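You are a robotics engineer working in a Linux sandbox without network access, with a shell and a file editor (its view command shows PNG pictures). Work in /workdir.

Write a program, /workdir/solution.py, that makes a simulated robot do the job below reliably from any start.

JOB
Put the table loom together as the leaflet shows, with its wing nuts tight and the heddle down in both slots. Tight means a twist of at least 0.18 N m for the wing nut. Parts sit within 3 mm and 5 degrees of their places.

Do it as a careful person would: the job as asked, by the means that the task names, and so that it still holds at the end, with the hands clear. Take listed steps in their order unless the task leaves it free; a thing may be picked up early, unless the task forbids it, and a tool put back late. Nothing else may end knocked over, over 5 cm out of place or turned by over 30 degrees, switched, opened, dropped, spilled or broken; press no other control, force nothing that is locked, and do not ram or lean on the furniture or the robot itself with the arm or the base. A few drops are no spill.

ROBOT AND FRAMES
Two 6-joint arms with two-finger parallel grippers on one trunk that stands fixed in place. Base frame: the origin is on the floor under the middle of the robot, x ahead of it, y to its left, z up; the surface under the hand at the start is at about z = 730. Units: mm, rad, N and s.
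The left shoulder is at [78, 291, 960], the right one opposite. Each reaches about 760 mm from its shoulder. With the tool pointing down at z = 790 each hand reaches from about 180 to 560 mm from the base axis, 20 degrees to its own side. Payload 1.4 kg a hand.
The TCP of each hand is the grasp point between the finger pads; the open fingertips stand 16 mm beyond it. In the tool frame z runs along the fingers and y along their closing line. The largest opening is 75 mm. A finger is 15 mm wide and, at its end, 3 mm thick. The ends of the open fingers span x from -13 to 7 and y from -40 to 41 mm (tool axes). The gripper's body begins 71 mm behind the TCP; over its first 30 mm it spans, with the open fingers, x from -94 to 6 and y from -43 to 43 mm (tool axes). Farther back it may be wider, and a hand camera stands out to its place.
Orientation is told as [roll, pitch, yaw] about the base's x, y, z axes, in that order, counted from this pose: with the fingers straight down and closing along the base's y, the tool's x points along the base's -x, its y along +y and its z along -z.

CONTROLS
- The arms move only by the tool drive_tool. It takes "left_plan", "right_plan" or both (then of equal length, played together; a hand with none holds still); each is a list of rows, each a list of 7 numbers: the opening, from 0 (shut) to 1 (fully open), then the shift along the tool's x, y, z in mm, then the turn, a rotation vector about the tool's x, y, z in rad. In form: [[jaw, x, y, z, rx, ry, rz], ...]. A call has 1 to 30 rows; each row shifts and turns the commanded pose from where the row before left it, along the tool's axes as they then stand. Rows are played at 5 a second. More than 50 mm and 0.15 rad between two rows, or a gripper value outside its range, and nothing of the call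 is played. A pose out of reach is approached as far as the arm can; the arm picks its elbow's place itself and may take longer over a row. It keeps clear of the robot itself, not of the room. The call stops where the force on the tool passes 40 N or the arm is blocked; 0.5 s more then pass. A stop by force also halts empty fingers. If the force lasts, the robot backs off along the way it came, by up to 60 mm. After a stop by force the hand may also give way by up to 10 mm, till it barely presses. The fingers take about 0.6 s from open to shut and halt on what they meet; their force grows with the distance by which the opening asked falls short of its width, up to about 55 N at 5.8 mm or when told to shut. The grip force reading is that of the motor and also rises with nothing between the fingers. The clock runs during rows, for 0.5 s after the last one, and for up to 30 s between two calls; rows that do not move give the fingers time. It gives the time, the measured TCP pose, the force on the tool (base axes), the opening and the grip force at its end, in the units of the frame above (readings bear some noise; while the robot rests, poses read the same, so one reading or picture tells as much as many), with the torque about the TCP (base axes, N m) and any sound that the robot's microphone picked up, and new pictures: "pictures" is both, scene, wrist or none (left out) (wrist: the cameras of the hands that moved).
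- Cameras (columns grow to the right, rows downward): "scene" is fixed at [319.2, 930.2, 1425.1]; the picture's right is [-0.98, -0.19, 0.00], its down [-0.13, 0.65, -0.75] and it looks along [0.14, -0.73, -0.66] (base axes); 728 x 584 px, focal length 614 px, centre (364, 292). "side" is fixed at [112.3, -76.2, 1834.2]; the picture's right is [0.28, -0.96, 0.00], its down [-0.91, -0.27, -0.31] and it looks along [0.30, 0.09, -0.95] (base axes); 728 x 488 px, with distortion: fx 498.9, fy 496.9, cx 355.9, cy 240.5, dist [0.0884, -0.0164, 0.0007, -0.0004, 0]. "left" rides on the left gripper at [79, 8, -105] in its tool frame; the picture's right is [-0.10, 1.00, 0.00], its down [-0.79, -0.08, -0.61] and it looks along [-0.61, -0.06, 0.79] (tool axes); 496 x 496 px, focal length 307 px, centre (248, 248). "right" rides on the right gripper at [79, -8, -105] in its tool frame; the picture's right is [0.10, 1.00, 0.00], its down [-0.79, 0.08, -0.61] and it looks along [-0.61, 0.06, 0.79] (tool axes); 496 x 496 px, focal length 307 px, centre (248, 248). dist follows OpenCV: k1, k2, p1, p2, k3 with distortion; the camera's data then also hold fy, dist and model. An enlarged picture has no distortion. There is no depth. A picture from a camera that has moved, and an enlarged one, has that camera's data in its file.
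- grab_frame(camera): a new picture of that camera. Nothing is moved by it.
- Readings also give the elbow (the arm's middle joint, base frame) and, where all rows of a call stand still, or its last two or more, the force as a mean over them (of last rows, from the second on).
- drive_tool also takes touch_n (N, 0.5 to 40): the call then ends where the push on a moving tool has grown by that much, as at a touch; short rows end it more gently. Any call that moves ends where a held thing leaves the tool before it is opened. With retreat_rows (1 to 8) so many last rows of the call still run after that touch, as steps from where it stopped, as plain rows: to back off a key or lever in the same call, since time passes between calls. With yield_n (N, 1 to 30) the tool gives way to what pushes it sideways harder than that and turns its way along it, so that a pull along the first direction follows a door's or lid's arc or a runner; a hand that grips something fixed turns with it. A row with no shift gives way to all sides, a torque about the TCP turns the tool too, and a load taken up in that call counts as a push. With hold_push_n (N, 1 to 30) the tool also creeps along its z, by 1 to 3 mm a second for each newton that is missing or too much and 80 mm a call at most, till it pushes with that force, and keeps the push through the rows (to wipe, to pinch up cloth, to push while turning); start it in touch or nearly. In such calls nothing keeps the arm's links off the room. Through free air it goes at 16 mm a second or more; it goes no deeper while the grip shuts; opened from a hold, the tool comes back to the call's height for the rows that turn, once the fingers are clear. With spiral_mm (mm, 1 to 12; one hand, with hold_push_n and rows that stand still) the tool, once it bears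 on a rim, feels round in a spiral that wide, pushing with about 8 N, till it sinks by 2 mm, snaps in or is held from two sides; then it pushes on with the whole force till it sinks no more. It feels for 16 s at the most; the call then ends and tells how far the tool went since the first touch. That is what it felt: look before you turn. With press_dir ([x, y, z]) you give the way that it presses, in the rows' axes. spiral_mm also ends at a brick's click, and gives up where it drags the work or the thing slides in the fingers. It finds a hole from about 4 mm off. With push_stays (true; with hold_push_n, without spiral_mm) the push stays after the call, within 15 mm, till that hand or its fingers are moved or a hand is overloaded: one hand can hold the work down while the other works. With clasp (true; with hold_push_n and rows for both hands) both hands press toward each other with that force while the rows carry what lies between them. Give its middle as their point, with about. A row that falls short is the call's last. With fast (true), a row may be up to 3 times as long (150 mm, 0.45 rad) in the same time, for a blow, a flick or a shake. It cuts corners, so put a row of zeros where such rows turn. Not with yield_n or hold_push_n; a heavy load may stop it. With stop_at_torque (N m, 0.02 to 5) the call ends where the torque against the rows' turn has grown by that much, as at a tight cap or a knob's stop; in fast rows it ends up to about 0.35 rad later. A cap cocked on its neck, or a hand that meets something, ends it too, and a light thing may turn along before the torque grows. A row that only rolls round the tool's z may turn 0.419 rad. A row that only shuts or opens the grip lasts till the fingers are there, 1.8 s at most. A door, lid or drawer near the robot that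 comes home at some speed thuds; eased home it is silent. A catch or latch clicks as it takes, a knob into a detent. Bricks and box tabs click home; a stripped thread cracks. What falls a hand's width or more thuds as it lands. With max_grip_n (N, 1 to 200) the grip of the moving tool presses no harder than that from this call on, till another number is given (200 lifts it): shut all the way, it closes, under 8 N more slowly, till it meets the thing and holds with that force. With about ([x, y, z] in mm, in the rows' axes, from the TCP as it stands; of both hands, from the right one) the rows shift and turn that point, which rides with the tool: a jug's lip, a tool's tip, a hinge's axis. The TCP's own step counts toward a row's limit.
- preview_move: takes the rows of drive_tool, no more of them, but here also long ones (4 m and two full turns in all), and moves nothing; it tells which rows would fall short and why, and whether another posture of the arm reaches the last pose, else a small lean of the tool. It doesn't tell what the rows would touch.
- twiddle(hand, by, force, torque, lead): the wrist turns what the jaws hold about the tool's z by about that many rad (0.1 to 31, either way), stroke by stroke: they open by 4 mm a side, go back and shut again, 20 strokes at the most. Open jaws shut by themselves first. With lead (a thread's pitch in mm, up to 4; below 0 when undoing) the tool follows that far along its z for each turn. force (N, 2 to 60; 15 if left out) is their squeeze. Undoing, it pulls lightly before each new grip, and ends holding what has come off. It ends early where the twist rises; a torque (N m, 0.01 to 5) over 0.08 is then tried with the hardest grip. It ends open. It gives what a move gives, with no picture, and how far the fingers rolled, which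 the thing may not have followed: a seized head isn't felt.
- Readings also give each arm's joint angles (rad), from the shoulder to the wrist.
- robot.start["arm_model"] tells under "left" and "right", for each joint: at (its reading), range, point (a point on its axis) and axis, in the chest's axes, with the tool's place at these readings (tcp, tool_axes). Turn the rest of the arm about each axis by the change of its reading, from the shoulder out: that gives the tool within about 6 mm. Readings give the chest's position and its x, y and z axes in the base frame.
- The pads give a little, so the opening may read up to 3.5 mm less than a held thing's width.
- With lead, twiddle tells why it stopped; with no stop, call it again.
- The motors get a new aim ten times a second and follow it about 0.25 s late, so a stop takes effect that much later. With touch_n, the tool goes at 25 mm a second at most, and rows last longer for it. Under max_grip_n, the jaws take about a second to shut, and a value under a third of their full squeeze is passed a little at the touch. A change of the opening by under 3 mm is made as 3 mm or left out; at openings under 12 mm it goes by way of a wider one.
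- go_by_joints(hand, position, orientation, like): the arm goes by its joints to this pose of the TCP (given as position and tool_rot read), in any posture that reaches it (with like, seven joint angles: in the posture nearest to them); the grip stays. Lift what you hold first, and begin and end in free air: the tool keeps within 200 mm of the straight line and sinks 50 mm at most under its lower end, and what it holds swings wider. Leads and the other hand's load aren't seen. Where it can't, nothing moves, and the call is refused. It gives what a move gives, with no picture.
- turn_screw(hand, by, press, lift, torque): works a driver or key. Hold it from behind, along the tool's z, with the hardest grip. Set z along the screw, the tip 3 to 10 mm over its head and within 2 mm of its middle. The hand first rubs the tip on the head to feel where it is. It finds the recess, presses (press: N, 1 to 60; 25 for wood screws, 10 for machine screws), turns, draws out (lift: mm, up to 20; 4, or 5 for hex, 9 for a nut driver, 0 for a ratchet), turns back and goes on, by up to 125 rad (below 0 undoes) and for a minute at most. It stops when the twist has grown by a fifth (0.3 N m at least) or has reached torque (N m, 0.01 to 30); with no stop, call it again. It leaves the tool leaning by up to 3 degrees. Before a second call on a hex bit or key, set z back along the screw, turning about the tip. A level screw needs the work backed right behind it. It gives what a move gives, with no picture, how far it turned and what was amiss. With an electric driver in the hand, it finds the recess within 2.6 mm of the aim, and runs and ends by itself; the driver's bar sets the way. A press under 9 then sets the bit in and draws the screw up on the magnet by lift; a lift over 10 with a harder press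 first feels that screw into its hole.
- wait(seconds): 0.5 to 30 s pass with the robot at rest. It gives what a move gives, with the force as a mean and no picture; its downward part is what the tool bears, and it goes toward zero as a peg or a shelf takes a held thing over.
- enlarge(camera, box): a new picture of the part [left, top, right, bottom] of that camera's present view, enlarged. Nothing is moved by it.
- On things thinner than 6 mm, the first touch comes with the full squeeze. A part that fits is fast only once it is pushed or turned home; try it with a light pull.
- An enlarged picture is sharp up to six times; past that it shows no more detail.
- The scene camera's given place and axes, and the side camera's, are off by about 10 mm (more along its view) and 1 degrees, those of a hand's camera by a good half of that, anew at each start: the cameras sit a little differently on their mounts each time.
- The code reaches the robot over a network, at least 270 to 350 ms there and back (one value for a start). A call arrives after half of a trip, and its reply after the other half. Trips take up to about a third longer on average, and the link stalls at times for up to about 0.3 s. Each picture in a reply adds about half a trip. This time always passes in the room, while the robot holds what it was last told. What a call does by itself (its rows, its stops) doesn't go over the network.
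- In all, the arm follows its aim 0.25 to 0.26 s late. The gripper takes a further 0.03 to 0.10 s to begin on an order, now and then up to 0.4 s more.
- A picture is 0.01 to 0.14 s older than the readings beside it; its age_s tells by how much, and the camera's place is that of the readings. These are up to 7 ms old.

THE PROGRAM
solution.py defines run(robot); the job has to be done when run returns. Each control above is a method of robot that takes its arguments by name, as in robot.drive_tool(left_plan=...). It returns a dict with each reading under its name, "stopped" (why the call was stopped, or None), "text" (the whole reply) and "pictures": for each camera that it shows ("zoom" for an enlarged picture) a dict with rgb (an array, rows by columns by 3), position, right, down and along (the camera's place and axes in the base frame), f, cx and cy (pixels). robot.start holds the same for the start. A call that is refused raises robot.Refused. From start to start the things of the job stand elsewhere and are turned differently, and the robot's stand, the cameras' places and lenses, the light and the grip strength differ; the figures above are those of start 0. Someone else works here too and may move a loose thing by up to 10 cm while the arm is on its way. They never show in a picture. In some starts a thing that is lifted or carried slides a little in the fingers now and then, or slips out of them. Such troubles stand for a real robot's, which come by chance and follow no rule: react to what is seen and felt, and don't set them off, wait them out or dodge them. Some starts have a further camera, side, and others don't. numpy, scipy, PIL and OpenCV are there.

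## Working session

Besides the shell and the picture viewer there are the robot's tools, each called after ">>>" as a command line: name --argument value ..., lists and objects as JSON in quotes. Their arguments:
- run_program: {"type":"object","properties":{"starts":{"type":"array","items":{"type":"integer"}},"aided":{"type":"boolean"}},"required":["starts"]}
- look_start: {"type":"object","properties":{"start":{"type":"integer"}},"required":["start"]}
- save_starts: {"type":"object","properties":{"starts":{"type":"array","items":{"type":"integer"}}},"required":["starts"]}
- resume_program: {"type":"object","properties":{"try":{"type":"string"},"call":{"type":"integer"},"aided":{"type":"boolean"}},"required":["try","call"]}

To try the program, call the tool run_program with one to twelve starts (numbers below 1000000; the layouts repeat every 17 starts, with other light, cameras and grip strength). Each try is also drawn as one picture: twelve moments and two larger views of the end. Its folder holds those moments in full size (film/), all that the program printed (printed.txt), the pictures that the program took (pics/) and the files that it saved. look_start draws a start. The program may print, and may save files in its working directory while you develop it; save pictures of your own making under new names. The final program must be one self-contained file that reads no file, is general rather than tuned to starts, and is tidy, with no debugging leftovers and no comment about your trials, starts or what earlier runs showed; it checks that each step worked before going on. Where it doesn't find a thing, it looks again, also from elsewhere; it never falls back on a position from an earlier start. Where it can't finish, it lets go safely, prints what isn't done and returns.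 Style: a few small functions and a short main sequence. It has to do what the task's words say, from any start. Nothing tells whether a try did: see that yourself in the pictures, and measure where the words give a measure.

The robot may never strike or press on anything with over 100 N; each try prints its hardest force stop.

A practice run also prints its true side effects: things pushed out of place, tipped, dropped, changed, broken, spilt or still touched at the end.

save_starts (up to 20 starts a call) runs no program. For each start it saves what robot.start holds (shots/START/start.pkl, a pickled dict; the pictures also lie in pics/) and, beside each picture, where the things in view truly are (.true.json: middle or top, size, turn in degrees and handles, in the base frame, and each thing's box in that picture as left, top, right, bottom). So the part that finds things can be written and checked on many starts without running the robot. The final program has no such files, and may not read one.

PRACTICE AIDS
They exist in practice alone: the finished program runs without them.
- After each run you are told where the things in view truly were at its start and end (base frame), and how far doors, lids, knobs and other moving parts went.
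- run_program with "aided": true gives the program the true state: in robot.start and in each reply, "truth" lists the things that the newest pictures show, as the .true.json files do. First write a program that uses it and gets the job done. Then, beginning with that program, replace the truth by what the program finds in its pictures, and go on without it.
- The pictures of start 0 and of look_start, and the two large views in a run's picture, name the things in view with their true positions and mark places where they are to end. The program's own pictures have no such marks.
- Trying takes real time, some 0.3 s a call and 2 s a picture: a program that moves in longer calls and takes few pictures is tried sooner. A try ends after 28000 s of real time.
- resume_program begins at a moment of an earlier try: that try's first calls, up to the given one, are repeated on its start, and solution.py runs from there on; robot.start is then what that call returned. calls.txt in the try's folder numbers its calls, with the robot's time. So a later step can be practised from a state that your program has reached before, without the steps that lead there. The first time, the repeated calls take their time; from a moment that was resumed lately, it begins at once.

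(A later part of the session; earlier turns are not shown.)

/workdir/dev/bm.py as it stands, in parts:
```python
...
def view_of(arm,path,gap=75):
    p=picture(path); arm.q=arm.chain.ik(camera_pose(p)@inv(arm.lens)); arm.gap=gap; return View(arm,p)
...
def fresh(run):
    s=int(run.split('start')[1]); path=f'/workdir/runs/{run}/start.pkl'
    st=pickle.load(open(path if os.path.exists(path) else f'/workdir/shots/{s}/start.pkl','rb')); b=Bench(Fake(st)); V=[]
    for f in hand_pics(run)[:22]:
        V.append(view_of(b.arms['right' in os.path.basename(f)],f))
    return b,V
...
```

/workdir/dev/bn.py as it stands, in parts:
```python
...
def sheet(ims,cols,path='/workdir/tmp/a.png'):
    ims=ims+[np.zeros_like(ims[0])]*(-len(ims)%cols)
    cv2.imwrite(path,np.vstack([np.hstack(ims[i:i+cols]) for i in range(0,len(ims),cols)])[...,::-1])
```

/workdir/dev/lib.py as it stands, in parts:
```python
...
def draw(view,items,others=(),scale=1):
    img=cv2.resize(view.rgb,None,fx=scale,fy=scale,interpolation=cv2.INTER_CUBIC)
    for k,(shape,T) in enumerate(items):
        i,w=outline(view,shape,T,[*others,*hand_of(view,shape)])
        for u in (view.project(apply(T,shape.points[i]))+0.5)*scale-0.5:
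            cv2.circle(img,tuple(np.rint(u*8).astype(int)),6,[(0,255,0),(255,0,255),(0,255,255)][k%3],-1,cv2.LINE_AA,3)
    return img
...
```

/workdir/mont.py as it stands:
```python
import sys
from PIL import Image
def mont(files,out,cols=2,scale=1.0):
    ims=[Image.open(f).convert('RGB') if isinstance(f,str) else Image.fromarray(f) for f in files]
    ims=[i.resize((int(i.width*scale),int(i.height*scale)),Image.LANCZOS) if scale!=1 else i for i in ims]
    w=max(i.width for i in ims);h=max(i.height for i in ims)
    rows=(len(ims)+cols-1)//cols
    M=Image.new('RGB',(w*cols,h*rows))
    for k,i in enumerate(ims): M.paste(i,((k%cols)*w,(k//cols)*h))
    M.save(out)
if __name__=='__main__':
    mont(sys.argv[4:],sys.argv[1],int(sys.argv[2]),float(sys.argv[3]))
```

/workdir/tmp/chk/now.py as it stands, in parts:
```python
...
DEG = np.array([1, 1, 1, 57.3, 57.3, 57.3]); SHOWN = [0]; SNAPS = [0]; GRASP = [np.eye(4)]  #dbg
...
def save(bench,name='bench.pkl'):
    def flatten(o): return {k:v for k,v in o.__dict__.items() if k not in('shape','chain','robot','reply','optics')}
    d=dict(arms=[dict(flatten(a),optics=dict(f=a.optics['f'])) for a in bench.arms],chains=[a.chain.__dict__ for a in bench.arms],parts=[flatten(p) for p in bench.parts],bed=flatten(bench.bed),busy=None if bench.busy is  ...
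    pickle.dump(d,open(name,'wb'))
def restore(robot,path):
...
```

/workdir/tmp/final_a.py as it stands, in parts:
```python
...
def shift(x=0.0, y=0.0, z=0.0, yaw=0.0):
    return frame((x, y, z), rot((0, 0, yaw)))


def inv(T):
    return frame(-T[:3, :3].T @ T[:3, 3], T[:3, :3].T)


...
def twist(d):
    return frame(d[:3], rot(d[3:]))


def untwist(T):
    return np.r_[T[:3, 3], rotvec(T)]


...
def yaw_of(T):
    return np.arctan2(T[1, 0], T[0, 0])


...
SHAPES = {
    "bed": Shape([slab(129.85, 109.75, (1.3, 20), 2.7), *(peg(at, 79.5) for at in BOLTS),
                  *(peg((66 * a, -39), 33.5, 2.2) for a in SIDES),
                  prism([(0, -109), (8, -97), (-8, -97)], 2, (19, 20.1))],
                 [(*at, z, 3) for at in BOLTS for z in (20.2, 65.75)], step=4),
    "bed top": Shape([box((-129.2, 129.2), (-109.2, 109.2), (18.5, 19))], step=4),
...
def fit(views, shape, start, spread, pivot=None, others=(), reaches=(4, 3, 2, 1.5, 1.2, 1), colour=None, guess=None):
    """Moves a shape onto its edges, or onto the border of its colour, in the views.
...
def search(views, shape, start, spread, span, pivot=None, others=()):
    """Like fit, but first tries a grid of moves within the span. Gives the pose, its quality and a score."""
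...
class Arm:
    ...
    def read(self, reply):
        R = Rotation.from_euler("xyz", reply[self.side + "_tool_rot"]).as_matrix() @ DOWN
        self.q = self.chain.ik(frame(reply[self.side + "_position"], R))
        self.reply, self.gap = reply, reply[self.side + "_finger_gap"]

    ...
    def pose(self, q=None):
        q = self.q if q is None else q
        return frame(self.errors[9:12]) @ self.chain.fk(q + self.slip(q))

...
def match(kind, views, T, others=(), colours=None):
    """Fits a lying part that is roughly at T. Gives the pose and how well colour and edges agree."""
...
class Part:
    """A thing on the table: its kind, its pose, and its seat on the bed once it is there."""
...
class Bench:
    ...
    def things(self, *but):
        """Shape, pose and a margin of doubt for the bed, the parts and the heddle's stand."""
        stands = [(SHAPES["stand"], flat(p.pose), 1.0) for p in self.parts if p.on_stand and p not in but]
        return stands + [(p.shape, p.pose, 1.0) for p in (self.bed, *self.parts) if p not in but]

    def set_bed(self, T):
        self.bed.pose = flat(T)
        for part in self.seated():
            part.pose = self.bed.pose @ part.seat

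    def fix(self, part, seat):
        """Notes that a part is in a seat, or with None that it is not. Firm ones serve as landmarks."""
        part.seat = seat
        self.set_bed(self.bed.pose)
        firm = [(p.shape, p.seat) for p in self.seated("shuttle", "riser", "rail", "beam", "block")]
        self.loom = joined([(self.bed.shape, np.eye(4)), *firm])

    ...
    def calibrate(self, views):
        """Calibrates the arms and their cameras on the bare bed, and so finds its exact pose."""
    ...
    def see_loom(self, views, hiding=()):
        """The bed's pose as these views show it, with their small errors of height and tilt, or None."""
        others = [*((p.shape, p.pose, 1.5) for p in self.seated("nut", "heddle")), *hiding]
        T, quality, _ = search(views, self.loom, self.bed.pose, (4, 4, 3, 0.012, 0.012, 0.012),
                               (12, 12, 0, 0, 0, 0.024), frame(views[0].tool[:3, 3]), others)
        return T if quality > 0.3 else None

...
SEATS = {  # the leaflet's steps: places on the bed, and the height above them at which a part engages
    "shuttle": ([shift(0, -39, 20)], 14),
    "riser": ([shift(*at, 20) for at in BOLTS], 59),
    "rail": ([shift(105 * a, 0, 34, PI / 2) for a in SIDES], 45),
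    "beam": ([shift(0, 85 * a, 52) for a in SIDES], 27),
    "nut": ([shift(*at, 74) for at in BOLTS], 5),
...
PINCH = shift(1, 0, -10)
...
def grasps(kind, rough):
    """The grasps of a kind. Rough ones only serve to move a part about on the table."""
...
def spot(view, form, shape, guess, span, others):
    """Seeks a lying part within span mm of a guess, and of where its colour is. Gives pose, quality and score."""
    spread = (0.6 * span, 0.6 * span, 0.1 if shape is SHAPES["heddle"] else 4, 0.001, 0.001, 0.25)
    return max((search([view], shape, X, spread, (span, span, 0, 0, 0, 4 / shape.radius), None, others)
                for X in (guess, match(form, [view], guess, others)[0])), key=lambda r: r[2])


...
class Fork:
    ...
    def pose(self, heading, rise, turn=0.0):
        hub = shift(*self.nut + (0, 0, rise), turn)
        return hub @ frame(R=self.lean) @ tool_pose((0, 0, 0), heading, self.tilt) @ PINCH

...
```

```bash
cd /workdir/runs/052_start1838/pics && python ../../../mont.py /workdir/tmp/a.png 4 0.8 401_zoom.png 408_zoom.png 412_zoom.png 416_zoom.png 419_zoom.png 422_zoom.png 425_zoom.png 428_zoom.png 427_left.png 433_left.png 436_left.png 438_zoom.png 491_zoom.png 497_zoom.png 500_zoom.png 974_zoom.png; sed -n '385,425p' ../calls.txt | tr '\n' ';'
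```

```text
385 963.3 s grab_frame;386 965.8 s drive_tool;387 967.7 s drive_tool;388 968.0 s grab_frame;389 973.1 s drive_tool;390 973.4 s enlarge;391 980.7 s drive_tool;392 983.7 s drive_tool;393 990.5 s drive_tool;394 993.4 s drive_tool;395 993.7 s enlarge;396 1001.0 s drive_tool;397 1003.9 s drive_tool;398 1005.5 s drive_tool;399 1007.1 s drive_tool;400 1009.9 s drive_tool;401 1010.2 s grab_frame;402 1013.0 s drive_tool;403 1013.4 s grab_frame;404 1015.8 s drive_tool;405 1016.1 s grab_frame;406 1020.9 s drive_tool;407 1021.2 s grab_frame;408 1023.6 s drive_tool;409 1023.9 s grab_frame;410 1026.9 s drive_tool;411 1027.2 s grab_frame;412 1034.3 s drive_tool;413 1035.3 s drive_tool;414 1039.9 s drive_tool;415 1040.2 s grab_frame;416 1043.0 s drive_tool;417 1043.3 s grab_frame;418 1046.2 s drive_tool;419 1046.5 s grab_frame;420 1051.0 s drive_tool;421 1051.3 s grab_frame;422 1054.3 s drive_tool;423 1054.6 s grab_frame;424 1057.4 s drive_tool;425 1057.7 s grab_frame;
```

View /workdir/tmp/a.png

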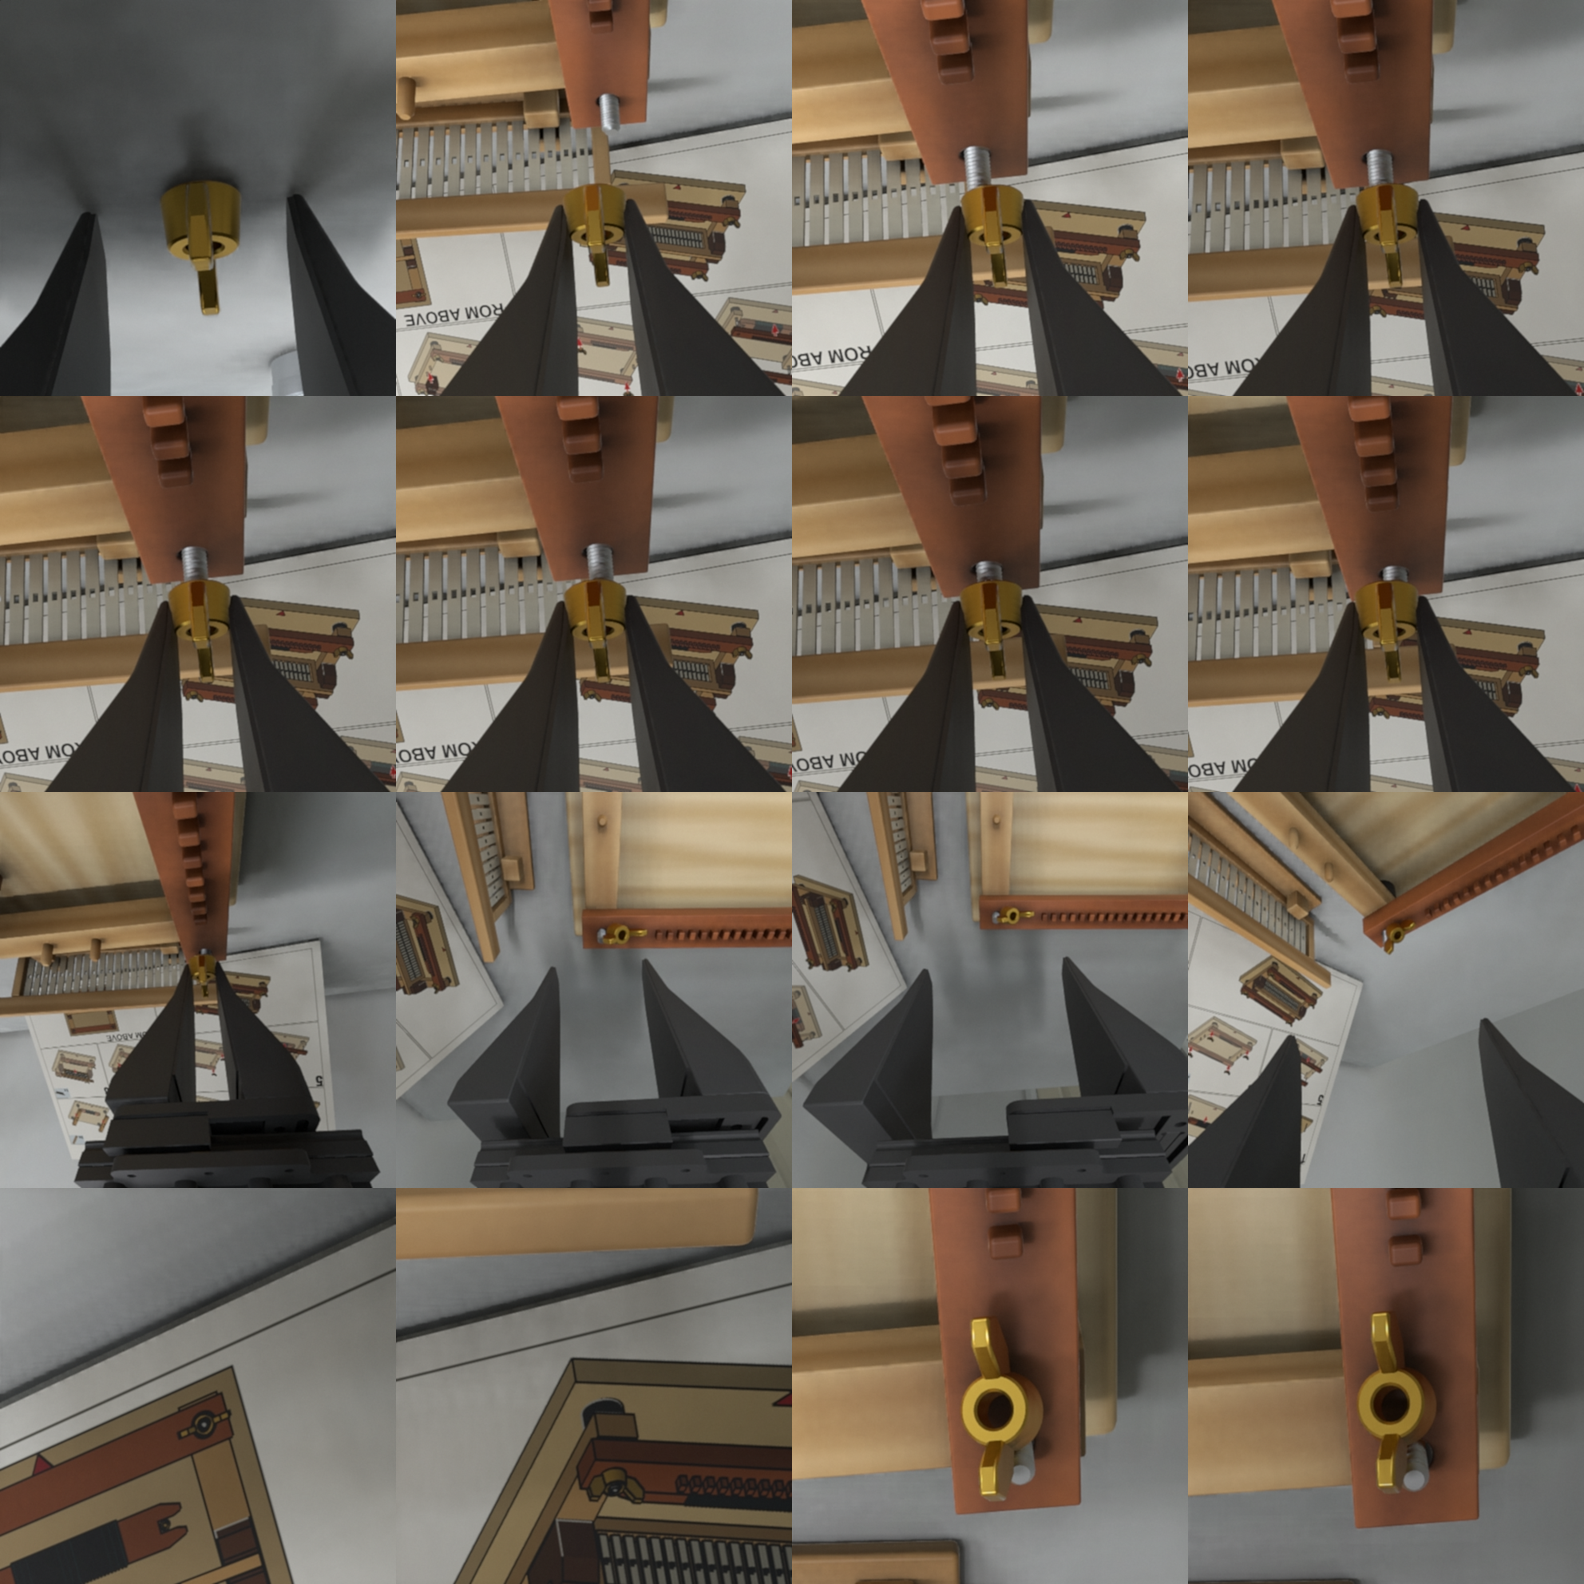

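```bash
cd /workdir && cat dev/h9.py dev/bm.py; cat runs/052_start1838/pics/427_left.json; ls shots | head -50 | tr '\n' ' '
```

```text
exec(open('/workdir/dev/lib.py').read())
KN={'loom bed':'bed','rigid heddle':'heddle','warp beam':'beam','side rail':'rail','wing nut':'nut','frame riser':'riser','heddle block':'block','wound shuttle':'shuttle'}
def true_parts(st):
    out=[]
    for t in things(st):
        k=KN[t['name']]; out.append((k,shift(*t['centre'][:2],738 if k=='heddle' else 730,np.radians(t['yaw']+(90 if k in('rail','block') else 0)))))
    return out
def loaded(f,C):
    D,arms,views=load(f); c=C[f]
    for s,a in arms.items(): a.errors=c['errors'][s]; a.white=c['white'][s]
    for v in views: v.update()
    P=true_parts(D['start']); G=c['bed']@inv([T for k,T in P if k=='bed'][0])
    return D,arms,views,[(k,G@T) for k,T in P]
exec(open('/workdir/dev/lib.py').read()); exec(open('/workdir/dev/save.py').read())
import json
from PIL import Image
def note(*a): pass
def picture(path):
    d=json.load(open(path[:-4]+'.json')); d['rgb']=np.array(Image.open(path).convert('RGB')); return d
def view_of(arm,path,gap=75):
    p=picture(path); arm.q=arm.chain.ik(camera_pose(p)@inv(arm.lens)); arm.gap=gap; return View(arm,p)
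def hand_pics(run):
    return [f for f in sorted(glob.glob(f'/workdir/runs/{run}/pics/*.png'),key=lambda f:int(os.path.basename(f).split('_')[0])) if os.path.basename(f).split('_')[1][:-4] in('left','right','zoom') and not os.path.basename(f).startswith('000')]
def records(run):
    out=[]
    with open(f'/workdir/runs/{run}/measures.pkl','rb') as f:
        while True:
            try: out.append(pickle.load(f))
            except EOFError: return out
def first_bench(run):
    return restore(None,min(glob.glob(f'/workdir/runs/{run}/bench*.pkl'),key=lambda f:int(os.path.basename(f)[5:-4])))
_B={}
def setup(run,r):
    if run not in _B: _B[run]=first_bench(run),hand_pics(run)
    b,pics=_B[run]; arm=b.arms[r['side']=='right']; b.parts=[]; b.bed.pose=r['before'][1].copy()
    key=(run,len(r['seated']))
    for k,s in r['seated']:
        p=Part(k,b.bed.pose@s); p.seat=s; b.parts.append(p)
    if _B.get('key')!=key:
        b.loom=b.bed.shape
        for p in b.parts[:1]: b.fix(p,p.seat)
        _B['key']=key
    return b,arm,[view_of(arm,pics[n-1],gap) for n,gap in r['views']]
def terr(r,T,bed):
    k=r['kind']; c=apply(T,(0,0,MID[k]))
    tb=[t for t in r['truth'] if t['name']=='loom bed']; tp=sorted([t for t in r['truth'] if t['name'].endswith(k) and norm(np.array(t['centre'])-c)<30],key=lambda t:norm(np.array(t['centre'])-c))
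    if not tb or not tp: return None
    B=shift(*tb[0]['centre'][:2],730,yaw_of(bed)+wrap(np.radians(tb[0]['yaw'])-yaw_of(bed),PI))
    return apply(inv(bed),c)-apply(inv(B),tp[0]['centre'])
def true_bed(R,j):
    """true bed pose with the yaw refined from risers seated on it at any moment at which it lay the same"""
    tb=[t for t in R[j]['truth'] if t['name']=='loom bed']
    if not tb: return None
    tb=tb[0]; y=np.radians(tb['yaw']); y+=round((yaw_of(R[j]['bed'])-y)/PI)*PI; B=shift(*tb['centre'][:2],730,y); P={}
    for r in R:
        o=[t for t in r['truth'] if t['name']=='loom bed']
        if o and o[0]['centre']==tb['centre'] and o[0]['yaw']==tb['yaw']:
            for t in r['truth']:
                if t['name'].endswith(('riser','nut')) and t['centre'][2]>750:
                    p=apply(inv(B),t['centre'])[:2]
                    for at in BOLTS:
                        if norm(p-at)<3 and (t['centre'][2]==757 or t['centre'][2]==807): P[(at,tuple(t['centre']))]=p
    A=[np.diag([1/.3,1/.3,1/.005])]; b=[np.zeros(3)]
    for (at,_),p in P.items():
        s=0.42*np.sqrt(sum(k[0]==at for k in P)); A.append(np.array([[1,0,-at[1]],[0,1,at[0]]])/s); b.append((p-at)/s)
    d=np.linalg.lstsq(np.vstack(A),np.concatenate(b),rcond=None)[0]
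    return B@shift(d[0],d[1],0,d[2])
def cases(runs,most=4):
    out=[]
    for run in runs:
        R=records(run); n=0
        for j,r in enumerate(R):
            n=n+1 if j and np.array_equal(r['target'],R[j-1]['target']) else 0
            if n>=most: continue
            B=true_bed(R,j)
            if B is None: continue
            b,arm,views=setup(run,r); c=apply(views[0].tool@r['held'],(0,0,MID[r['kind']]))
            tp=sorted([t for t in r['truth'] if t['name'].endswith(r['kind']) and norm(np.array(t['centre'])-c)<30],key=lambda t:norm(np.array(t['centre'])-c))
            if not tp or (r['kind']=='nut' and len(tp)>1): continue
            t=apply(inv(B),tp[0]['centre'])
            if abs(t[2]-apply(inv(r['bed']),c)[2])>8 and r['kind']!='heddle': continue
            out.append(dict(run=run,j=j,n=n,r=r,true=t,tilt=tp[0]['tilt'],tyaw=np.radians(tp[0]['yaw']+90*(r['kind'] in('rail','block')))-yaw_of(B)))
    return out
def err(c,T,bed): return apply(inv(bed)@T,(0,0,MID[c['r']['kind']]))-c['true']
def name(c): return f"{c['run'].replace('034_start','')}:{c['j']}{c['r']['kind'][:3]}"
def summary(tag,C,E,lim=2.5):
    E=np.array(E); d=norm(E[:,:2]); ok=d<lim
    print(f"{tag}: n={len(d)} med {np.median(d):.2f} rms(ok) {np.sqrt((d[ok]**2).mean()):.2f} >1.7: {(d>1.7).sum()} >{lim}: {(~ok).sum()} z {E[:,2].mean():.2f}+-{E[:,2].std():.2f} |",' '.join(f'{name(c)}={x:.1f}' for c,x in zip(C,d) if x>=lim),flush=True)
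def fresh(run):
    s=int(run.split('start')[1]); path=f'/workdir/runs/{run}/start.pkl'
    st=pickle.load(open(path if os.path.exists(path) else f'/workdir/shots/{s}/start.pkl','rb')); b=Bench(Fake(st)); V=[]
    for f in hand_pics(run)[:22]:
        V.append(view_of(b.arms['right' in os.path.basename(f)],f))
    return b,V
def true0(run):
    s=int(run.split('start')[1])%17; T0={}
    for f in glob.glob(f'/workdir/shots/{s}/pics/*.true.json'):
        d=json.load(open(f)); d=d['things'] if isinstance(d,dict) else d
        for t in d: T0[(t['name'],tuple(t['centre']))]=t
    return list(T0.values())
{"position": [330.4, 274.3, 866.9], "right": [0.2111, 0.9707, 0.1146], "down": [0.2257, -0.1625, 0.9605], "along": [0.9511, -0.177, -0.2534], "f": 306.8, "cx": 248.0, "cy": 248.0, "age_s": 0.017}0 1 10 1000 1001 102 11 115 119 12 13 132 14 15 16 17 18 19 2 3 30 34 4 47 5 51 6 64 68 7 8 81 85 9 98 
```

>>> save_starts --starts '[1838]'

```text
shots/1838: start.pkl, pics/000_scene.true.json, pics/000_right.true.json, pics/000_left.true.json, pics/000_side.true.json
```

```bash
cd /workdir && cat dev/lib.py | head -30 && cat > dev/u1.py <<'EOF'
exec(open('/workdir/dev/bn.py').read())
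def record(*a,**k): pass
def show(*a,**k): pass
def rebuilt(run):
    b,V=fresh(run)
    b.circle_bed=lambda arm,ways:[v for v in V[12:] if v.arm is arm]
    b.calibrate(V[:12]); del b.circle_bed
    return b
def frame_on(b,T):
    b.set_bed(T)
    for k in('shuttle','riser','rail','beam'):
        for s in SEATS[k][0]:
            p=Part(k,T@s); p.seat=s; b.parts.append(p)
    b.fix(p,s)
EOF
cat > tmp/x.py <<'EOF'
exec(open('/workdir/dev/u1.py').read())
run='052_start1838'; b=rebuilt(run); print(b.bed.pose[:2,3],57.3*yaw_of(b.bed.pose),[a.errors.round(3) for a in b.arms])
frame_on(b,shift(350,184,730,np.radians(-8)))
os.chdir('tmp'); save(b,'b1838.pkl')
arm=b.arms[0]; P=f'/workdir/runs/{run}/pics/'
G=[g for g in grasps('nut',False)]
v=view_of(arm,P+'400_left.png'); print('tilt',np.arccos(-v.tool[2,2]))
g=max(G,key=lambda g:-abs(np.arccos(-g.pose[2,2])-np.arccos(-v.tool[2,2])))
class Pl: pass
for n in (407,411,415,418,421,424,427):
    vs=[view_of(arm,P+f'{n}_left.png',13),view_of(arm,P+f'{n+1}_zoom.png',13)]
    tool=vs[0].tool
    T,q,_=search(vs,SHAPES['nut'],tool@inv(g.pose),(3,0.7,2,0.015,0.04,0.25),(5,1,4,0,0.06,0.4),tool@inv(PINCH))
    bed=b.see_loom(vs,[(SHAPES['nut'],T,2.0)]); 
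    here=inv(bed@shift(105,85,79))@T
    print(n,'nut by reading',T[:3,3].round(1),round(q,2),'bed',untwist(inv(shift(350,184,730,np.radians(-8)))@bed)*DEG,'here',untwist(here)*DEG)
    b.set_bed(bed)
EOF
python tmp/x.py
```

```text
import sys,glob,pickle,time,os; import inspect as pyinspect
sys.path.insert(0,'/workdir')
def _patch(t):
    for p in filter(None,os.environ.get('PATCH','').split(';;')): t=t.replace(*p.split('=>'))
    return t
for _f in sorted(glob.glob('/workdir/src/[a-y]_*.py')): exec(_patch(open(_f).read()))
from mont import mont
from scipy.spatial import cKDTree
np.set_printoptions(precision=2,suppress=True,linewidth=200)
class Fake:
    def __init__(s,start): s.start=start
def things(st):
    t=st['truth']; return t['things'] if isinstance(t,dict) else t
def load(path):
    D=pickle.load(open(path,'rb')); rb=Fake(D['start']); arms={s:Arm(rb,s) for s in('left','right')}; views=[]
    for l in D['log']:
        a=arms[l['side']]; a.q=a.chain.ik(camera_pose(l['pic'])@inv(a.lens)); a.gap=l['gap']; v=View(a,l['pic']); v.kind=l.get('kind'); views.append(v)
    return D,arms,views
def draw(view,items,others=(),scale=1):
    img=cv2.resize(view.rgb,None,fx=scale,fy=scale,interpolation=cv2.INTER_CUBIC)
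    for k,(shape,T) in enumerate(items):
        i,w=outline(view,shape,T,[*others,*hand_of(view,shape)])
        for u in (view.project(apply(T,shape.points[i]))+0.5)*scale-0.5:
            cv2.circle(img,tuple(np.rint(u*8).astype(int)),6,[(0,255,0),(255,0,255),(0,255,255)][k%3],-1,cv2.LINE_AA,3)
    return img
def refine(build,obs,free,rounds=4,fixed={},psig=1.5):
    P={k:v.default for k,v in pyinspect.signature(build).parameters.items()}; P.update(fixed)
    for rd in range(rounds):
        cache={}
        def shapes(kw):
[322.37 170.28] -4.771755272166627 [array([ 0.02,  0.01, -0.01,  0.07,  0.05, -0.02, -0.  ,  0.  ,  0.  , 13.4 ,  0.38, -4.2 , -2.84, -0.83,  3.83, -0.  , -0.  ,  0.01]), array([ -0.01,  -0.  ,  -0.  ,  -0.05,   0.  ,  -0.07,   0.  ,   0.  ,   0.  , -13.4 ,  -0.38,   3.14,  -3.31,   1.07,   5.16,   0.01,  -0.  ,   0.  ])]
tilt 0.5997686570146862
407 nut by reading [435.7 249.  848.5] 0.56 bed [ 5.95 -2.93 -1.32  0.36 -0.68  0.08] here [-33.65  -5.16  39.45  -1.68   0.77  -0.18]
411 nut by reading [474.1 251.  805.8] 0.53 bed [ 5.43 -3.76 -4.46  0.35 -0.9   0.03] here [ 4.43  2.79 -1.01  0.29 -2.9   0.37]
415 nut by reading [470.2 247.8 806.3] 0.52 bed [ 5.29 -5.59 -4.22  0.3  -0.95 -0.26] here [ 0.75  1.38 -0.64 -0.11  0.64  0.48]
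418 nut by reading [469.7 246.8 806. ] 0.5 bed [ 5.04 -5.87 -4.18  0.3  -0.79 -0.26] here [ 0.48  0.58 -0.72  0.14 -1.32 -0.32]
421 nut by reading [470.3 244.8 806.3] 0.5 bed [ 5.93 -5.59 -4.8   0.33 -1.05 -0.28] here [ 0.76 -1.53 -0.32 -0.16 -1.03  0.22]
424 nut by reading [471.9 248.6 801.4] 0.49 bed [ 5.17 -4.02 -3.54  0.32 -0.81  0.08] here [ 2.73  0.18 -6.07  0.46  0.56 -1.15]
427 nut by reading [460.6 250.4 804.3] 0.48 bed [ 5.15 -2.63 -4.88  0.39 -0.98  0.65] here [-7.57 -1.82 -2.06 -0.24  1.54 -0.61]
```

```bash
cd /workdir && cat > dev/nutstrokes.py <<'EOF'
import glob,re,sys,numpy as np,collections
V=len(sys.argv)>2
st=collections.defaultdict(list)
for f in sorted(sum([glob.glob(f'runs/{r}_start*/notes.txt') for r in sys.argv[1].split()],[])):
    cur=None; out=[]
    for l in open(f):
        w=l.split()
        if not w: continue
        if w[0]=='PLAN':
            m=re.match(r'PLAN (\w+) (\w+) \[(.*?)\] \[(.*?)\] ([\d.]+) ([\d.-]+)',l)
            cur=dict(kind=m[1],cost=float(m[5]),src=m[3],dst=m[4],S=[],end='') ; out.append(cur)
        elif w[0]=='stroke' and cur: cur['S'].append(l.strip())
        elif w[0]=='TROUBLE' and cur and not cur['end']: cur['end']=l[:50]
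    for c in out:
        if c['kind']=='nut' and c['S']:
            st[c['cost']].append((len(c['S']),bool(c['end'])))
            if V and c['cost']>float(sys.argv[2]):
                print(f[5:18],c['cost'],c['src'],c['dst'],c['end'])
                for s in c['S']:
                    m=re.match(r'stroke nut (\d+) \[(.*?)\].*err (.*)',s); print('     ',m[1],np.array(m[2].split(),float)[:3].round(1),m[3])
for k in sorted(st): print(k,len(st[k]),'mean strokes',np.mean([n for n,_ in st[k]]).round(1),'max',max(n for n,_ in st[k]),'troubles',sum(t for _,t in st[k]))
EOF
python dev/nutstrokes.py "046 048 050" 0.6
```

```text
046_start1785 0.9  683. -210. 502.  83. 804. 
      0 [ 2.9  0.1 -6. ] None
046_start1787 0.9  267. -282. 458. 242. 804. 
      0 [ 6.1  2.8 -2. ] [ 5.6 -0.8 -2.1  1. ]
      1 [-1.1 -1.1 -0.9] [ 5.5  0.7 -2.   7. ]
      2 [-0.8  1.1 -0.4] [ 4.5  0.4 -0.4  6. ]
      3 [ 2.5 -1.1 -0.7] [ 4.9 -0.1 -1.7  7. ]
      4 [ 0.8  1.2 -1. ] [ 5.2  0.4 -1.   7. ]
      5 [ 0.6  0.6 -1.1] [ 5.1 -0.1 -1.1  7. ]
      6 [ 4.2 -1.  -1.3] [ 7.2 -0.  -1.3  7. ]
      7 [-0.7  0.4 -0.9] [ 5.1  0.  -0.9  7. ]
      8 [ 0.2 -0.2 -0.8] [ 4.5  0.  -0.8  7. ]
      9 [ 3.6 -0.4 -0.9] [ 4.8  0.2 -0.9  7. ]
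      10 [-2.1  1.  -1. ] [ 4.6 -0.3 -1.   6. ]
      11 [ 3.4 -1.2 -0.5] [ 4.4  0.4 -1.5  7. ]
      12 [ 1.2 -0.3 -1. ] [ 5.5 -0.1 -1.   7. ]
      13 [-0.7  0.6 -0.3] [ 4.8  0.1 -0.3  7. ]
      14 [ 7.6  1.3 -4.9] [ 9.1  0.8 -4.9  6. ]
      15 [ -8.8  -2.3 -11.9] [ 4.1 -0.1 -1.9  7. ]
      16 [ 3.   0.4 -6.2] [ 3.9  0.1 -6.2  6. ]
046_start1788 0.9  562. -320. 323. 216. 804. 
      0 [ 6.7  2.6 -0.5] [-2.8  0.1 -0.5  1. ]
      1 [ 0.3 -0.5 -0.4] [-2.8 -0.5 -0.4  0. ]
      2 [ 1.2 -0.2 -0.5] [-2.8 -0.3 -0.5  0. ]
      3 [ 0.7 -1.6 -0.3] [-2.7 -0.4 -0.3  0. ]
      4 [ 2.3 -0.8 -0.7] [-3.4 -0.3 -0.7  0. ]
      5 [-7.4 -1.6 -1.9] [-1.9 -0.4 -0.9  1. ]
      6 [ 2.7  0.4 -5.8] [-2.3 -1.  -0.8  0. ]
046_start1789 0.9  485. -193. 522.  57. 804. 
      0 [ 5.2 -2.  -0.2] [-2.6  2.6 -0.2  1. ]
      1 [ 1.3 -0.  -0.3] [-2.2  2.6 -0.3  1. ]
      2 [-0.4  0.5 -0.3] [-2.4  2.  -0.3  1. ]
      3 [ 1.   0.9 -0.6] [-3.6  2.8 -0.6  1. ]
      4 [ 1.2 -0.5 -0.3] [-2.8  2.8 -0.3  1. ]
      5 [-7.5  1.4 -0.6] [-3.   1.7 -0.6  1. ]
      6 [ 7.  -2.5 -0.3] [-2.6  2.2 -1.3  1. ]
      7 [-7.   2.3 -2.3] [-2.2  2.4 -1.3  1. ]
      8 [ 3.1  0.3 -6.1] [-2.7  2.7 -1.1  0. ]
046_start1790 0.9  694. -234.  556. -103.  804. 
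      0 [ 0.9  0.4 -5. ] [-0.2 -0.7 -0.   0. ]
046_start1790 0.68 423. 220. 550. 108. 804. 
      0 [ 2.2 -1.  -1.8] [ 1.3  1.8 -1.8  0. ]
      1 [ 1.  -0.2 -5.9] [ 0.9  0.9 -0.9  0. ]
046_start1791 0.68  612. -287. 550. -80. 804. 
      0 [ 0.2  0.8 -5. ] [-0.7 -0.3 -0.   0. ]
046_start1791 0.9  654. -128. 380. 130. 804. 
      0 [ 2.4  0.8 -5.4] [-2.1  2.1 -0.4  0. ]
046_start1795 0.68  436. -104. 344. 233. 804. 
      0 [ 1.4  0.5 -1.2] None
      1 [ 3.2  0.1 -6.6] None
046_start1795 0.68 265. 165. 510.  24. 804. 
      0 [ 0.7 -3.5 -0.2] [-0.3  1.  -0.2  1. ]
      1 [ 0.3 -1.6 -0.2] [-0.5  1.3 -0.2  1. ]
      2 [ 0.6 -1.7 -0. ] [-0.7  0.6 -0.   1. ]
      3 [ 0.8  0.7 -0.5] [-1.4  1.  -0.5  1. ]
      4 [11.2 -0.3  0.1] [-2.   1.7  0.1  1. ]
      5 [-1.8  0.4  0.3] [-1.9  1.6  0.3  1. ]
      6 [ 1.4  0.1 -5.6] [-1.8  1.3 -0.6  0. ]
046_start1797 0.9  384. -137. 537.  14. 804. 
      0 [ 0.4  0.9 -4.7] [-1.1 -0.9  0.3  0. ]
046_start1798 0.68  445. -162. 540.  -5. 804. 
      0 [ 0.6  0.7 -4.9] None
046_start1801 0.9  431. -214. 445. 154. 804. 
      0 [ 2.3  0.5 -5.6] [ 1.2  1.8 -0.6  0. ]
048_start1803 0.68  473. -175. 268. 183. 804. 
      0 [-0.7  0.4 -4.6] None
048_start1803 0.9  526. -134. 469. 124. 804. 
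      0 [ 1.2  0.1 -4.9] [0.7 0.8 0.1 0. ]
048_start1804 0.9  266. -283. 459. 245. 804. 
      0 [ 5.6  3.4 -0.5] [ 3.5  0.2 -0.5  3. ]
      1 [ 1.5  0.2 -5.5] [ 2.2 -0.5 -0.5  0. ]
048_start1808 0.68  612. -287. 555. -76. 804. 
      0 [-0.1  2.2  0.1] [-1.3  1.7  0.1  0. ]
      1 [ 2.7  0.7 -6. ] [-1.9  2.8 -1.   0. ]
048_start1808 0.9  646. -119. 380. 131. 804. 
      0 [3.5 2.2 0.3] [-2.9  1.8  0.3  1. ]
      1 [ 4.1  0.6 -5.7] [-4.1  2.3 -0.7  0. ]
048_start1809 0.68  601. -182. 306. 179. 804. 
      0 [ 2.3 -0.3 -6.4] [-1.8  1.8 -1.4  0. ]
048_start1810 0.68 508. -92. 405. 190. 804. 
      0 [ 0.7  1.9 -0.8] [-0.6  1.6 -0.8  1. ]
      1 [ 1.4  0.4 -5.9] [-0.9  1.1 -0.9  0. ]
048_start1811 0.68  476. -349. 327. 194. 804. 
      0 [ 0.5  0.5 -0.4] [ 2.2 -0.4 -1.4  5. ]
      1 [-0.   1.5 -0.1] [ 2.1 -0.3 -0.1  5. ]
      2 [ 4.6  1.  -5.9] [ 3.4 -2.2 -1.9  5. ]
048_start1811 0.9  477. -100. 550.  40. 804. 
      0 [ 3.   0.6 -5.7] [ 1.2 -2.  -0.7  0. ]
048_start1813 0.68  516. -400. 430.  93. 804. TROUBLE the bed is not where it was call 608 bed[4
      0 [ 4.3  0.5 -6.5] None
048_start1813 0.9  386. -278. 593.  20. 804. 
      0 [ 1.4 -0.3 -5. ] [ 2.   0.3 -0.   0. ]
048_start1814 0.68 401. -63. 538.  23. 804. 
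      0 [1.3 2.9 0.5] [0.1 2.  0.5 0. ]
      1 [-1.1  3.2  0.6] [-0.2  2.1  0.6  0. ]
      2 [ 0.5  0.  -2.5] [-0.8  2.8 -2.5  0. ]
048_start1815 0.68  444. -161. 541.   2. 804. 
      0 [-1.   1.6  0.2] None
      1 [ 0.8  0.3 -4.7] None
048_start1815 0.9 448. -92. 372. 212. 804. TROUBLE the nut does not go on call 802 bed[453, 1
      0 [ 1.5 -0.3 -1. ] [-6.3  2.3 -1.1  6. ]
      1 [ 1.8  1.1 -1. ] [-6.   2.2 -1.   7. ]
      2 [ 2.6  0.1 -1.6] [-7.2  2.4 -1.5  7. ]
      3 [ 0.3 -0.6 -1. ] [-6.1  2.1 -1.   6. ]
      4 [ 1.6  0.3 -1.4] [-6.3  2.8 -1.5  7. ]
      5 [ 0.6 -0.  -1. ] [-5.6  2.7 -1.   7. ]
      6 [ 2.9  0.7 -1.5] [-6.6  3.  -1.5  7. ]
      7 [ 0.9  0.2 -1.5] [-6.8  2.5 -1.5  7. ]
      8 [ 0.6 -0.  -1.3] [-5.6  2.8 -1.3  7. ]
      9 [ 2.3  0.5 -1.7] [-7.2  2.9 -1.7  7. ]
      10 [-1.5  0.5 -1.1] [-6.   2.4 -1.1  7. ]
      11 [ 4.4  0.5 -1.3] [-6.9  2.8 -1.3  7. ]
      12 [ 2.1 -0.2 -1.5] [-6.7  2.5 -1.5  7. ]
      13 [ 0.1  0.  -1.5] [-6.   2.4 -1.5  7. ]
      14 [ 1.1 -1.  -0.4] [-4.2  1.7 -0.4  7. ]
      15 [ 2.6  0.6 -1.3] [-5.9  2.  -1.3  6. ]
      16 [ 1.1  1.9 -1.9] [-6.7  2.2 -1.9  7. ]
      17 [ 3.9 -0.6 -1.2] [-6.3  2.6 -1.2  7. ]
048_start1815 0.9 454. -94. 374. 213. 804. 
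      0 [4.4 3.4 0.5] [-2.3  1.4  0.5  1. ]
      1 [ 1.3  1.2 -0.2] [-2.4  1.5 -0.2  2. ]
      2 [-6.9 -2.6 -1.6] [-1.6  1.5 -0.6  2. ]
      3 [ 3.7  0.8 -6. ] [-2.9  1.7 -1.   0. ]
048_start1817 0.68  560. -307. 295. 195. 804. 
      0 [ 2.3  0.5 -6.1] None
050_start1821 0.9  265. -284. 463. 250. 804. 
      0 [3.8 1.3 0.1] [ 2.5 -0.1  0.1  2. ]
      1 [ 1.5  0.8 -0.2] [ 2.1  0.6 -0.2  2. ]
      2 [ 0.3 -0.4 -0.3] [ 2.7  0.6 -0.3  2. ]
      3 [ 1.5 -1.1 -0.6] [ 3.8 -0.1 -0.6  2. ]
      4 [ 3.2 -4.  -0.2] [ 2.4 -0.3 -0.2  0. ]
      5 [ 3.  -0.6 -5.8] [ 2.4 -1.1 -0.8  0. ]
050_start1822 0.9  561. -319. 321. 216. 804. 
      0 [ 3.4  2.7 -0.3] [-2.4  0.6 -0.3  1. ]
      1 [ 1.6  0.3 -0.8] [-3.5  1.3 -0.8  1. ]
      2 [ 1.9 -0.3 -0.8] [-3.3  1.1 -0.8  1. ]
      3 [ 0.4 -0.8 -0.7] [-2.8  0.8 -0.7  0. ]
      4 [ 3.  -0.3 -1.4] [-3.3  0.7 -1.4  1. ]
      5 [-7.   0.2 -2.8] [-3.2  0.2 -1.8  1. ]
      6 [ 2.6  0.7 -6.2] [-2.6  0.7 -1.2  0. ]
050_start1823 0.9  483. -192. 525.  44. 804. 
      0 [ 4.6 -1.7 -0.5] [-2.5  1.  -0.5  2. ]
      1 [-0.6 -0.1 -0.5] [-1.9  0.4 -0.5  1. ]
      2 [ 0.3 -0.2 -0.6] [-1.5  0.2 -0.6  1. ]
      3 [ 1.5  0.6 -2.8] [-1.7  0.1 -0.8  2. ]
      4 [ 0.4 -0.  -0.6] [-2.6  0.9 -0.6  2. ]
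      5 [ 0.7  0.4 -0.9] [-2.4  1.1 -0.9  1. ]
      6 [-0.8 -0.   0.2] [-1.7 -0.1  0.2  3. ]
      7 [ 1.9  0.5 -5.8] [-1.   0.8 -0.8  0. ]
050_start1824 0.68 322. 103. 556. 106. 804. 
      0 [ 1.6  1.7 -0.8] [ 1.5  3.2 -0.8  0. ]
      1 [ 2.5  0.6 -3.4] [ 1.9  2.6 -1.4  1. ]
      2 [-0.9 -0.8 -0.6] [ 1.9  2.8 -0.6  0. ]
      3 [ 1. -0. -6.] [ 1.  2. -1.  0.]
050_start1825 0.68  318. -128. 554. 135. 804. 
      0 [ 1.2  1.5 -0.4] [ 1.7  1.6 -0.4  1. ]
      1 [ 0.1  1.  -0.5] [ 1.8  1.6 -0.5  1. ]
      2 [ 0.6  0.7 -0.4] [ 1.2  1.8 -0.4  1. ]
      3 [ 2.2 -0.4 -4.8] [ 1.9  2.1 -0.9  1. ]
050_start1825 0.68  612. -286. 565. -73. 804. 
      0 [ 1.6  0.4 -5.7] [-0.6  0.6 -0.7  0. ]
050_start1828 0.9  476. -102. 551.  45. 804. 
      0 [ 2.9  0.6 -6.8] [ 0.9 -2.5 -1.8  0. ]
050_start1828 0.68  476. -347. 323. 193. 804. 
      0 [ 1.   0.2 -1. ] [ 2.9 -1.8 -1.   2. ]
      1 [ 2.2  0.5 -6.1] [ 2.1 -2.  -1.1  0. ]
050_start1829 0.68 262. 184. 512.  21. 804. 
      0 [ 0.  -2.6  0.5] [0.4 0.9 0.5 1. ]
      1 [-1.1 -0.8  0.6] [0.3 0.7 0.6 1. ]
      2 [-0.9  1.7  0.3] [0.  1.6 0.3 0. ]
      3 [ 0.9  0.3 -5.1] [-0.   0.8 -0.1  0. ]
050_start1830 0.9  515. -401. 551.  82. 804. 
      0 [ 2.1  0.4 -5.5] None
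050_start1832 0.68  442. -161. 542.  -6. 804. 
      0 [ 2.   0.1 -5.7] None
050_start1832 0.9  422. -297. 377. 212. 804. 
      0 [-1.1  0.6 -0.1] [-3.2  1.1 -0.1  6. ]
      1 [ 2.8  1.3 -1.7] [-3.2  1.3 -1.7  6. ]
      2 [-1.4  0.7 -0.4] [-4.1  0.8 -0.4  6. ]
      3 [ 1.4 -1.2 -0.4] [-3.8  1.8 -1.4  6. ]
      4 [ 0.1 -0.1 -0.2] [-3.1  1.3 -1.2  6. ]
      5 [-1.   0.  -0.3] [-4.3  1.6 -1.3  6. ]
      6 [ 0.7 -0.7  0.1] [-3.4  1.  -0.9  7. ]
      7 [ 0.7  0.8 -0.5] [-5.1  1.6 -1.5  6. ]
      8 [-0.2 -0.5  0.1] [-4.7  1.3 -0.9  7. ]
      9 [ 3.6  1.  -4.8] [-3.7  0.9 -0.8  6. ]
050_start1833 0.68  577. -310. 549. -73. 804. 
      0 [-0.5  1.3 -0.2] None
      1 [ 1.8  0.2 -6.1] None
050_start1835 0.9  430. -215. 445. 152. 804. 
      0 [ 2.3 -0.5 -5.7] [ 1.4  2.  -0.7  0. ]
0.0 61 mean strokes 2.1 max 7 troubles 1
0.22 5 mean strokes 2.6 max 5 troubles 0
0.3 6 mean strokes 2.3 max 4 troubles 0
0.45 16 mean strokes 2.0 max 3 troubles 0
0.6 4 mean strokes 2.8 max 3 troubles 0
0.68 21 mean strokes 2.2 max 7 troubles 1
0.9 22 mean strokes 4.6 max 18 troubles 1
```

```bash
cd /workdir && cat > tmp/x.py <<'EOF'
exec(open('/workdir/dev/u1.py').read())
run='052_start1838'; b=restore(None,'tmp/b1838.pkl'); arm=b.arms[0]; P=f'/workdir/runs/{run}/pics/'
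b.set_bed(shift(355,181,730,np.radians(-8)))
S=SHAPES['nut']; ims=[]
for n in (499,973,1027,1246,491-1,496,1071,976):
    v,c=view_of(arm,P+f'{n}_left.png'),view_of(arm,P+f'{n+1}_zoom.png'); others=b.things()
    if n in(499,973,1027,1246): G=shift(455,250,798,np.radians(-10))
    else:
        d=c.pose[:3,:3]@np.r_[(np.array([247.5,247.5])-c.centre)/c.f,1]; G=shift(*(c.pose[:3,3]+d*(730-c.pose[2,3])/d[2]))
    T,q,_=spot(v,'nut',S,G,8,others)
    R=(8,6,4,3,2,2,1.5)
    X,s,_=fit([c],S,T,(5,5,3,0.001,0.001,0.25),None,others,R)
    Y,r,_=fit([c],S,T,(5,5,3,0.2,0.2,0.25),None,others,R)
    Z,r2,_=max((fit([c],S,T,(5,5,3,0.2,0.2,0.25),None,others,R,guess=T@shift(z=8)@twist(np.r_[0,0,0,a,bb,0])@shift(z=-8)) for a,bb in((0,0.3),(0,-0.3),(0.3,0),(-0.3,0))),key=lambda r:r[1])
    print(n,round(q,2),'flat',round(s,2),X[:3,3],'lean',round(r,2),Y[:3,3],57.3*np.arccos(Y[2,2]),'multi',round(r2,2),Z[:3,3],57.3*np.arccos(Z[2,2]))
    ims.append(draw(c,[(S,Z)]))
sheet(ims,4)
EOF
python tmp/x.py
```

```text
499 0.42 flat 0.16 [455.69 247.55 796.14] lean 0.17 [455.25 248.18 797.12] 3.398035027672453 multi 0.2 [454.94 248.19 795.81] 13.59723933873347
973 0.43 flat 0.25 [451.89 249.16 796.54] lean 0.27 [452.93 249.62 797.29] 7.651096857696901 multi 0.31 [453.87 249.17 796.57] 11.433026908970835
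1027 0.44 flat 0.22 [452.66 250.23 796.65] lean 0.27 [453.66 250.72 797.85] 8.744857991164682 multi 0.32 [454.42 250.22 797.35] 12.008843911870972
1246 0.5 flat 0.27 [454.44 247.64 792.53] lean 0.27 [455.26 247.65 793.02] 6.193505882392396 multi 0.32 [456.83 247.12 791.94] 13.363049484389759
490 0.3 flat 0.15 [635.81  71.53 727.53] lean 0.14 [635.65  71.64 728.25] 2.7527359004516354 multi 0.18 [634.9   71.64 729.53] 10.919972870284019
496 0.32 flat 0.13 [635.43 229.24 730.57] lean 0.18 [635.81 229.05 729.51] 5.304600881233467 multi 0.2 [637.   231.06 729.8 ] 13.864340042567873
1071 0.3 flat 0.12 [683.67 280.12 727.25] lean 0.14 [683.72 279.08 726.83] 5.1851690716117185 multi 0.2 [683.18 281.74 727.92] 10.454314416743511
976 0.19 flat 0.15 [671.84 -21.19 731.16] lean 0.17 [672.66 -20.32 729.6 ] 7.341072016457514 multi 0.16 [669.68 -20.78 731.22] 14.103034685053174
```

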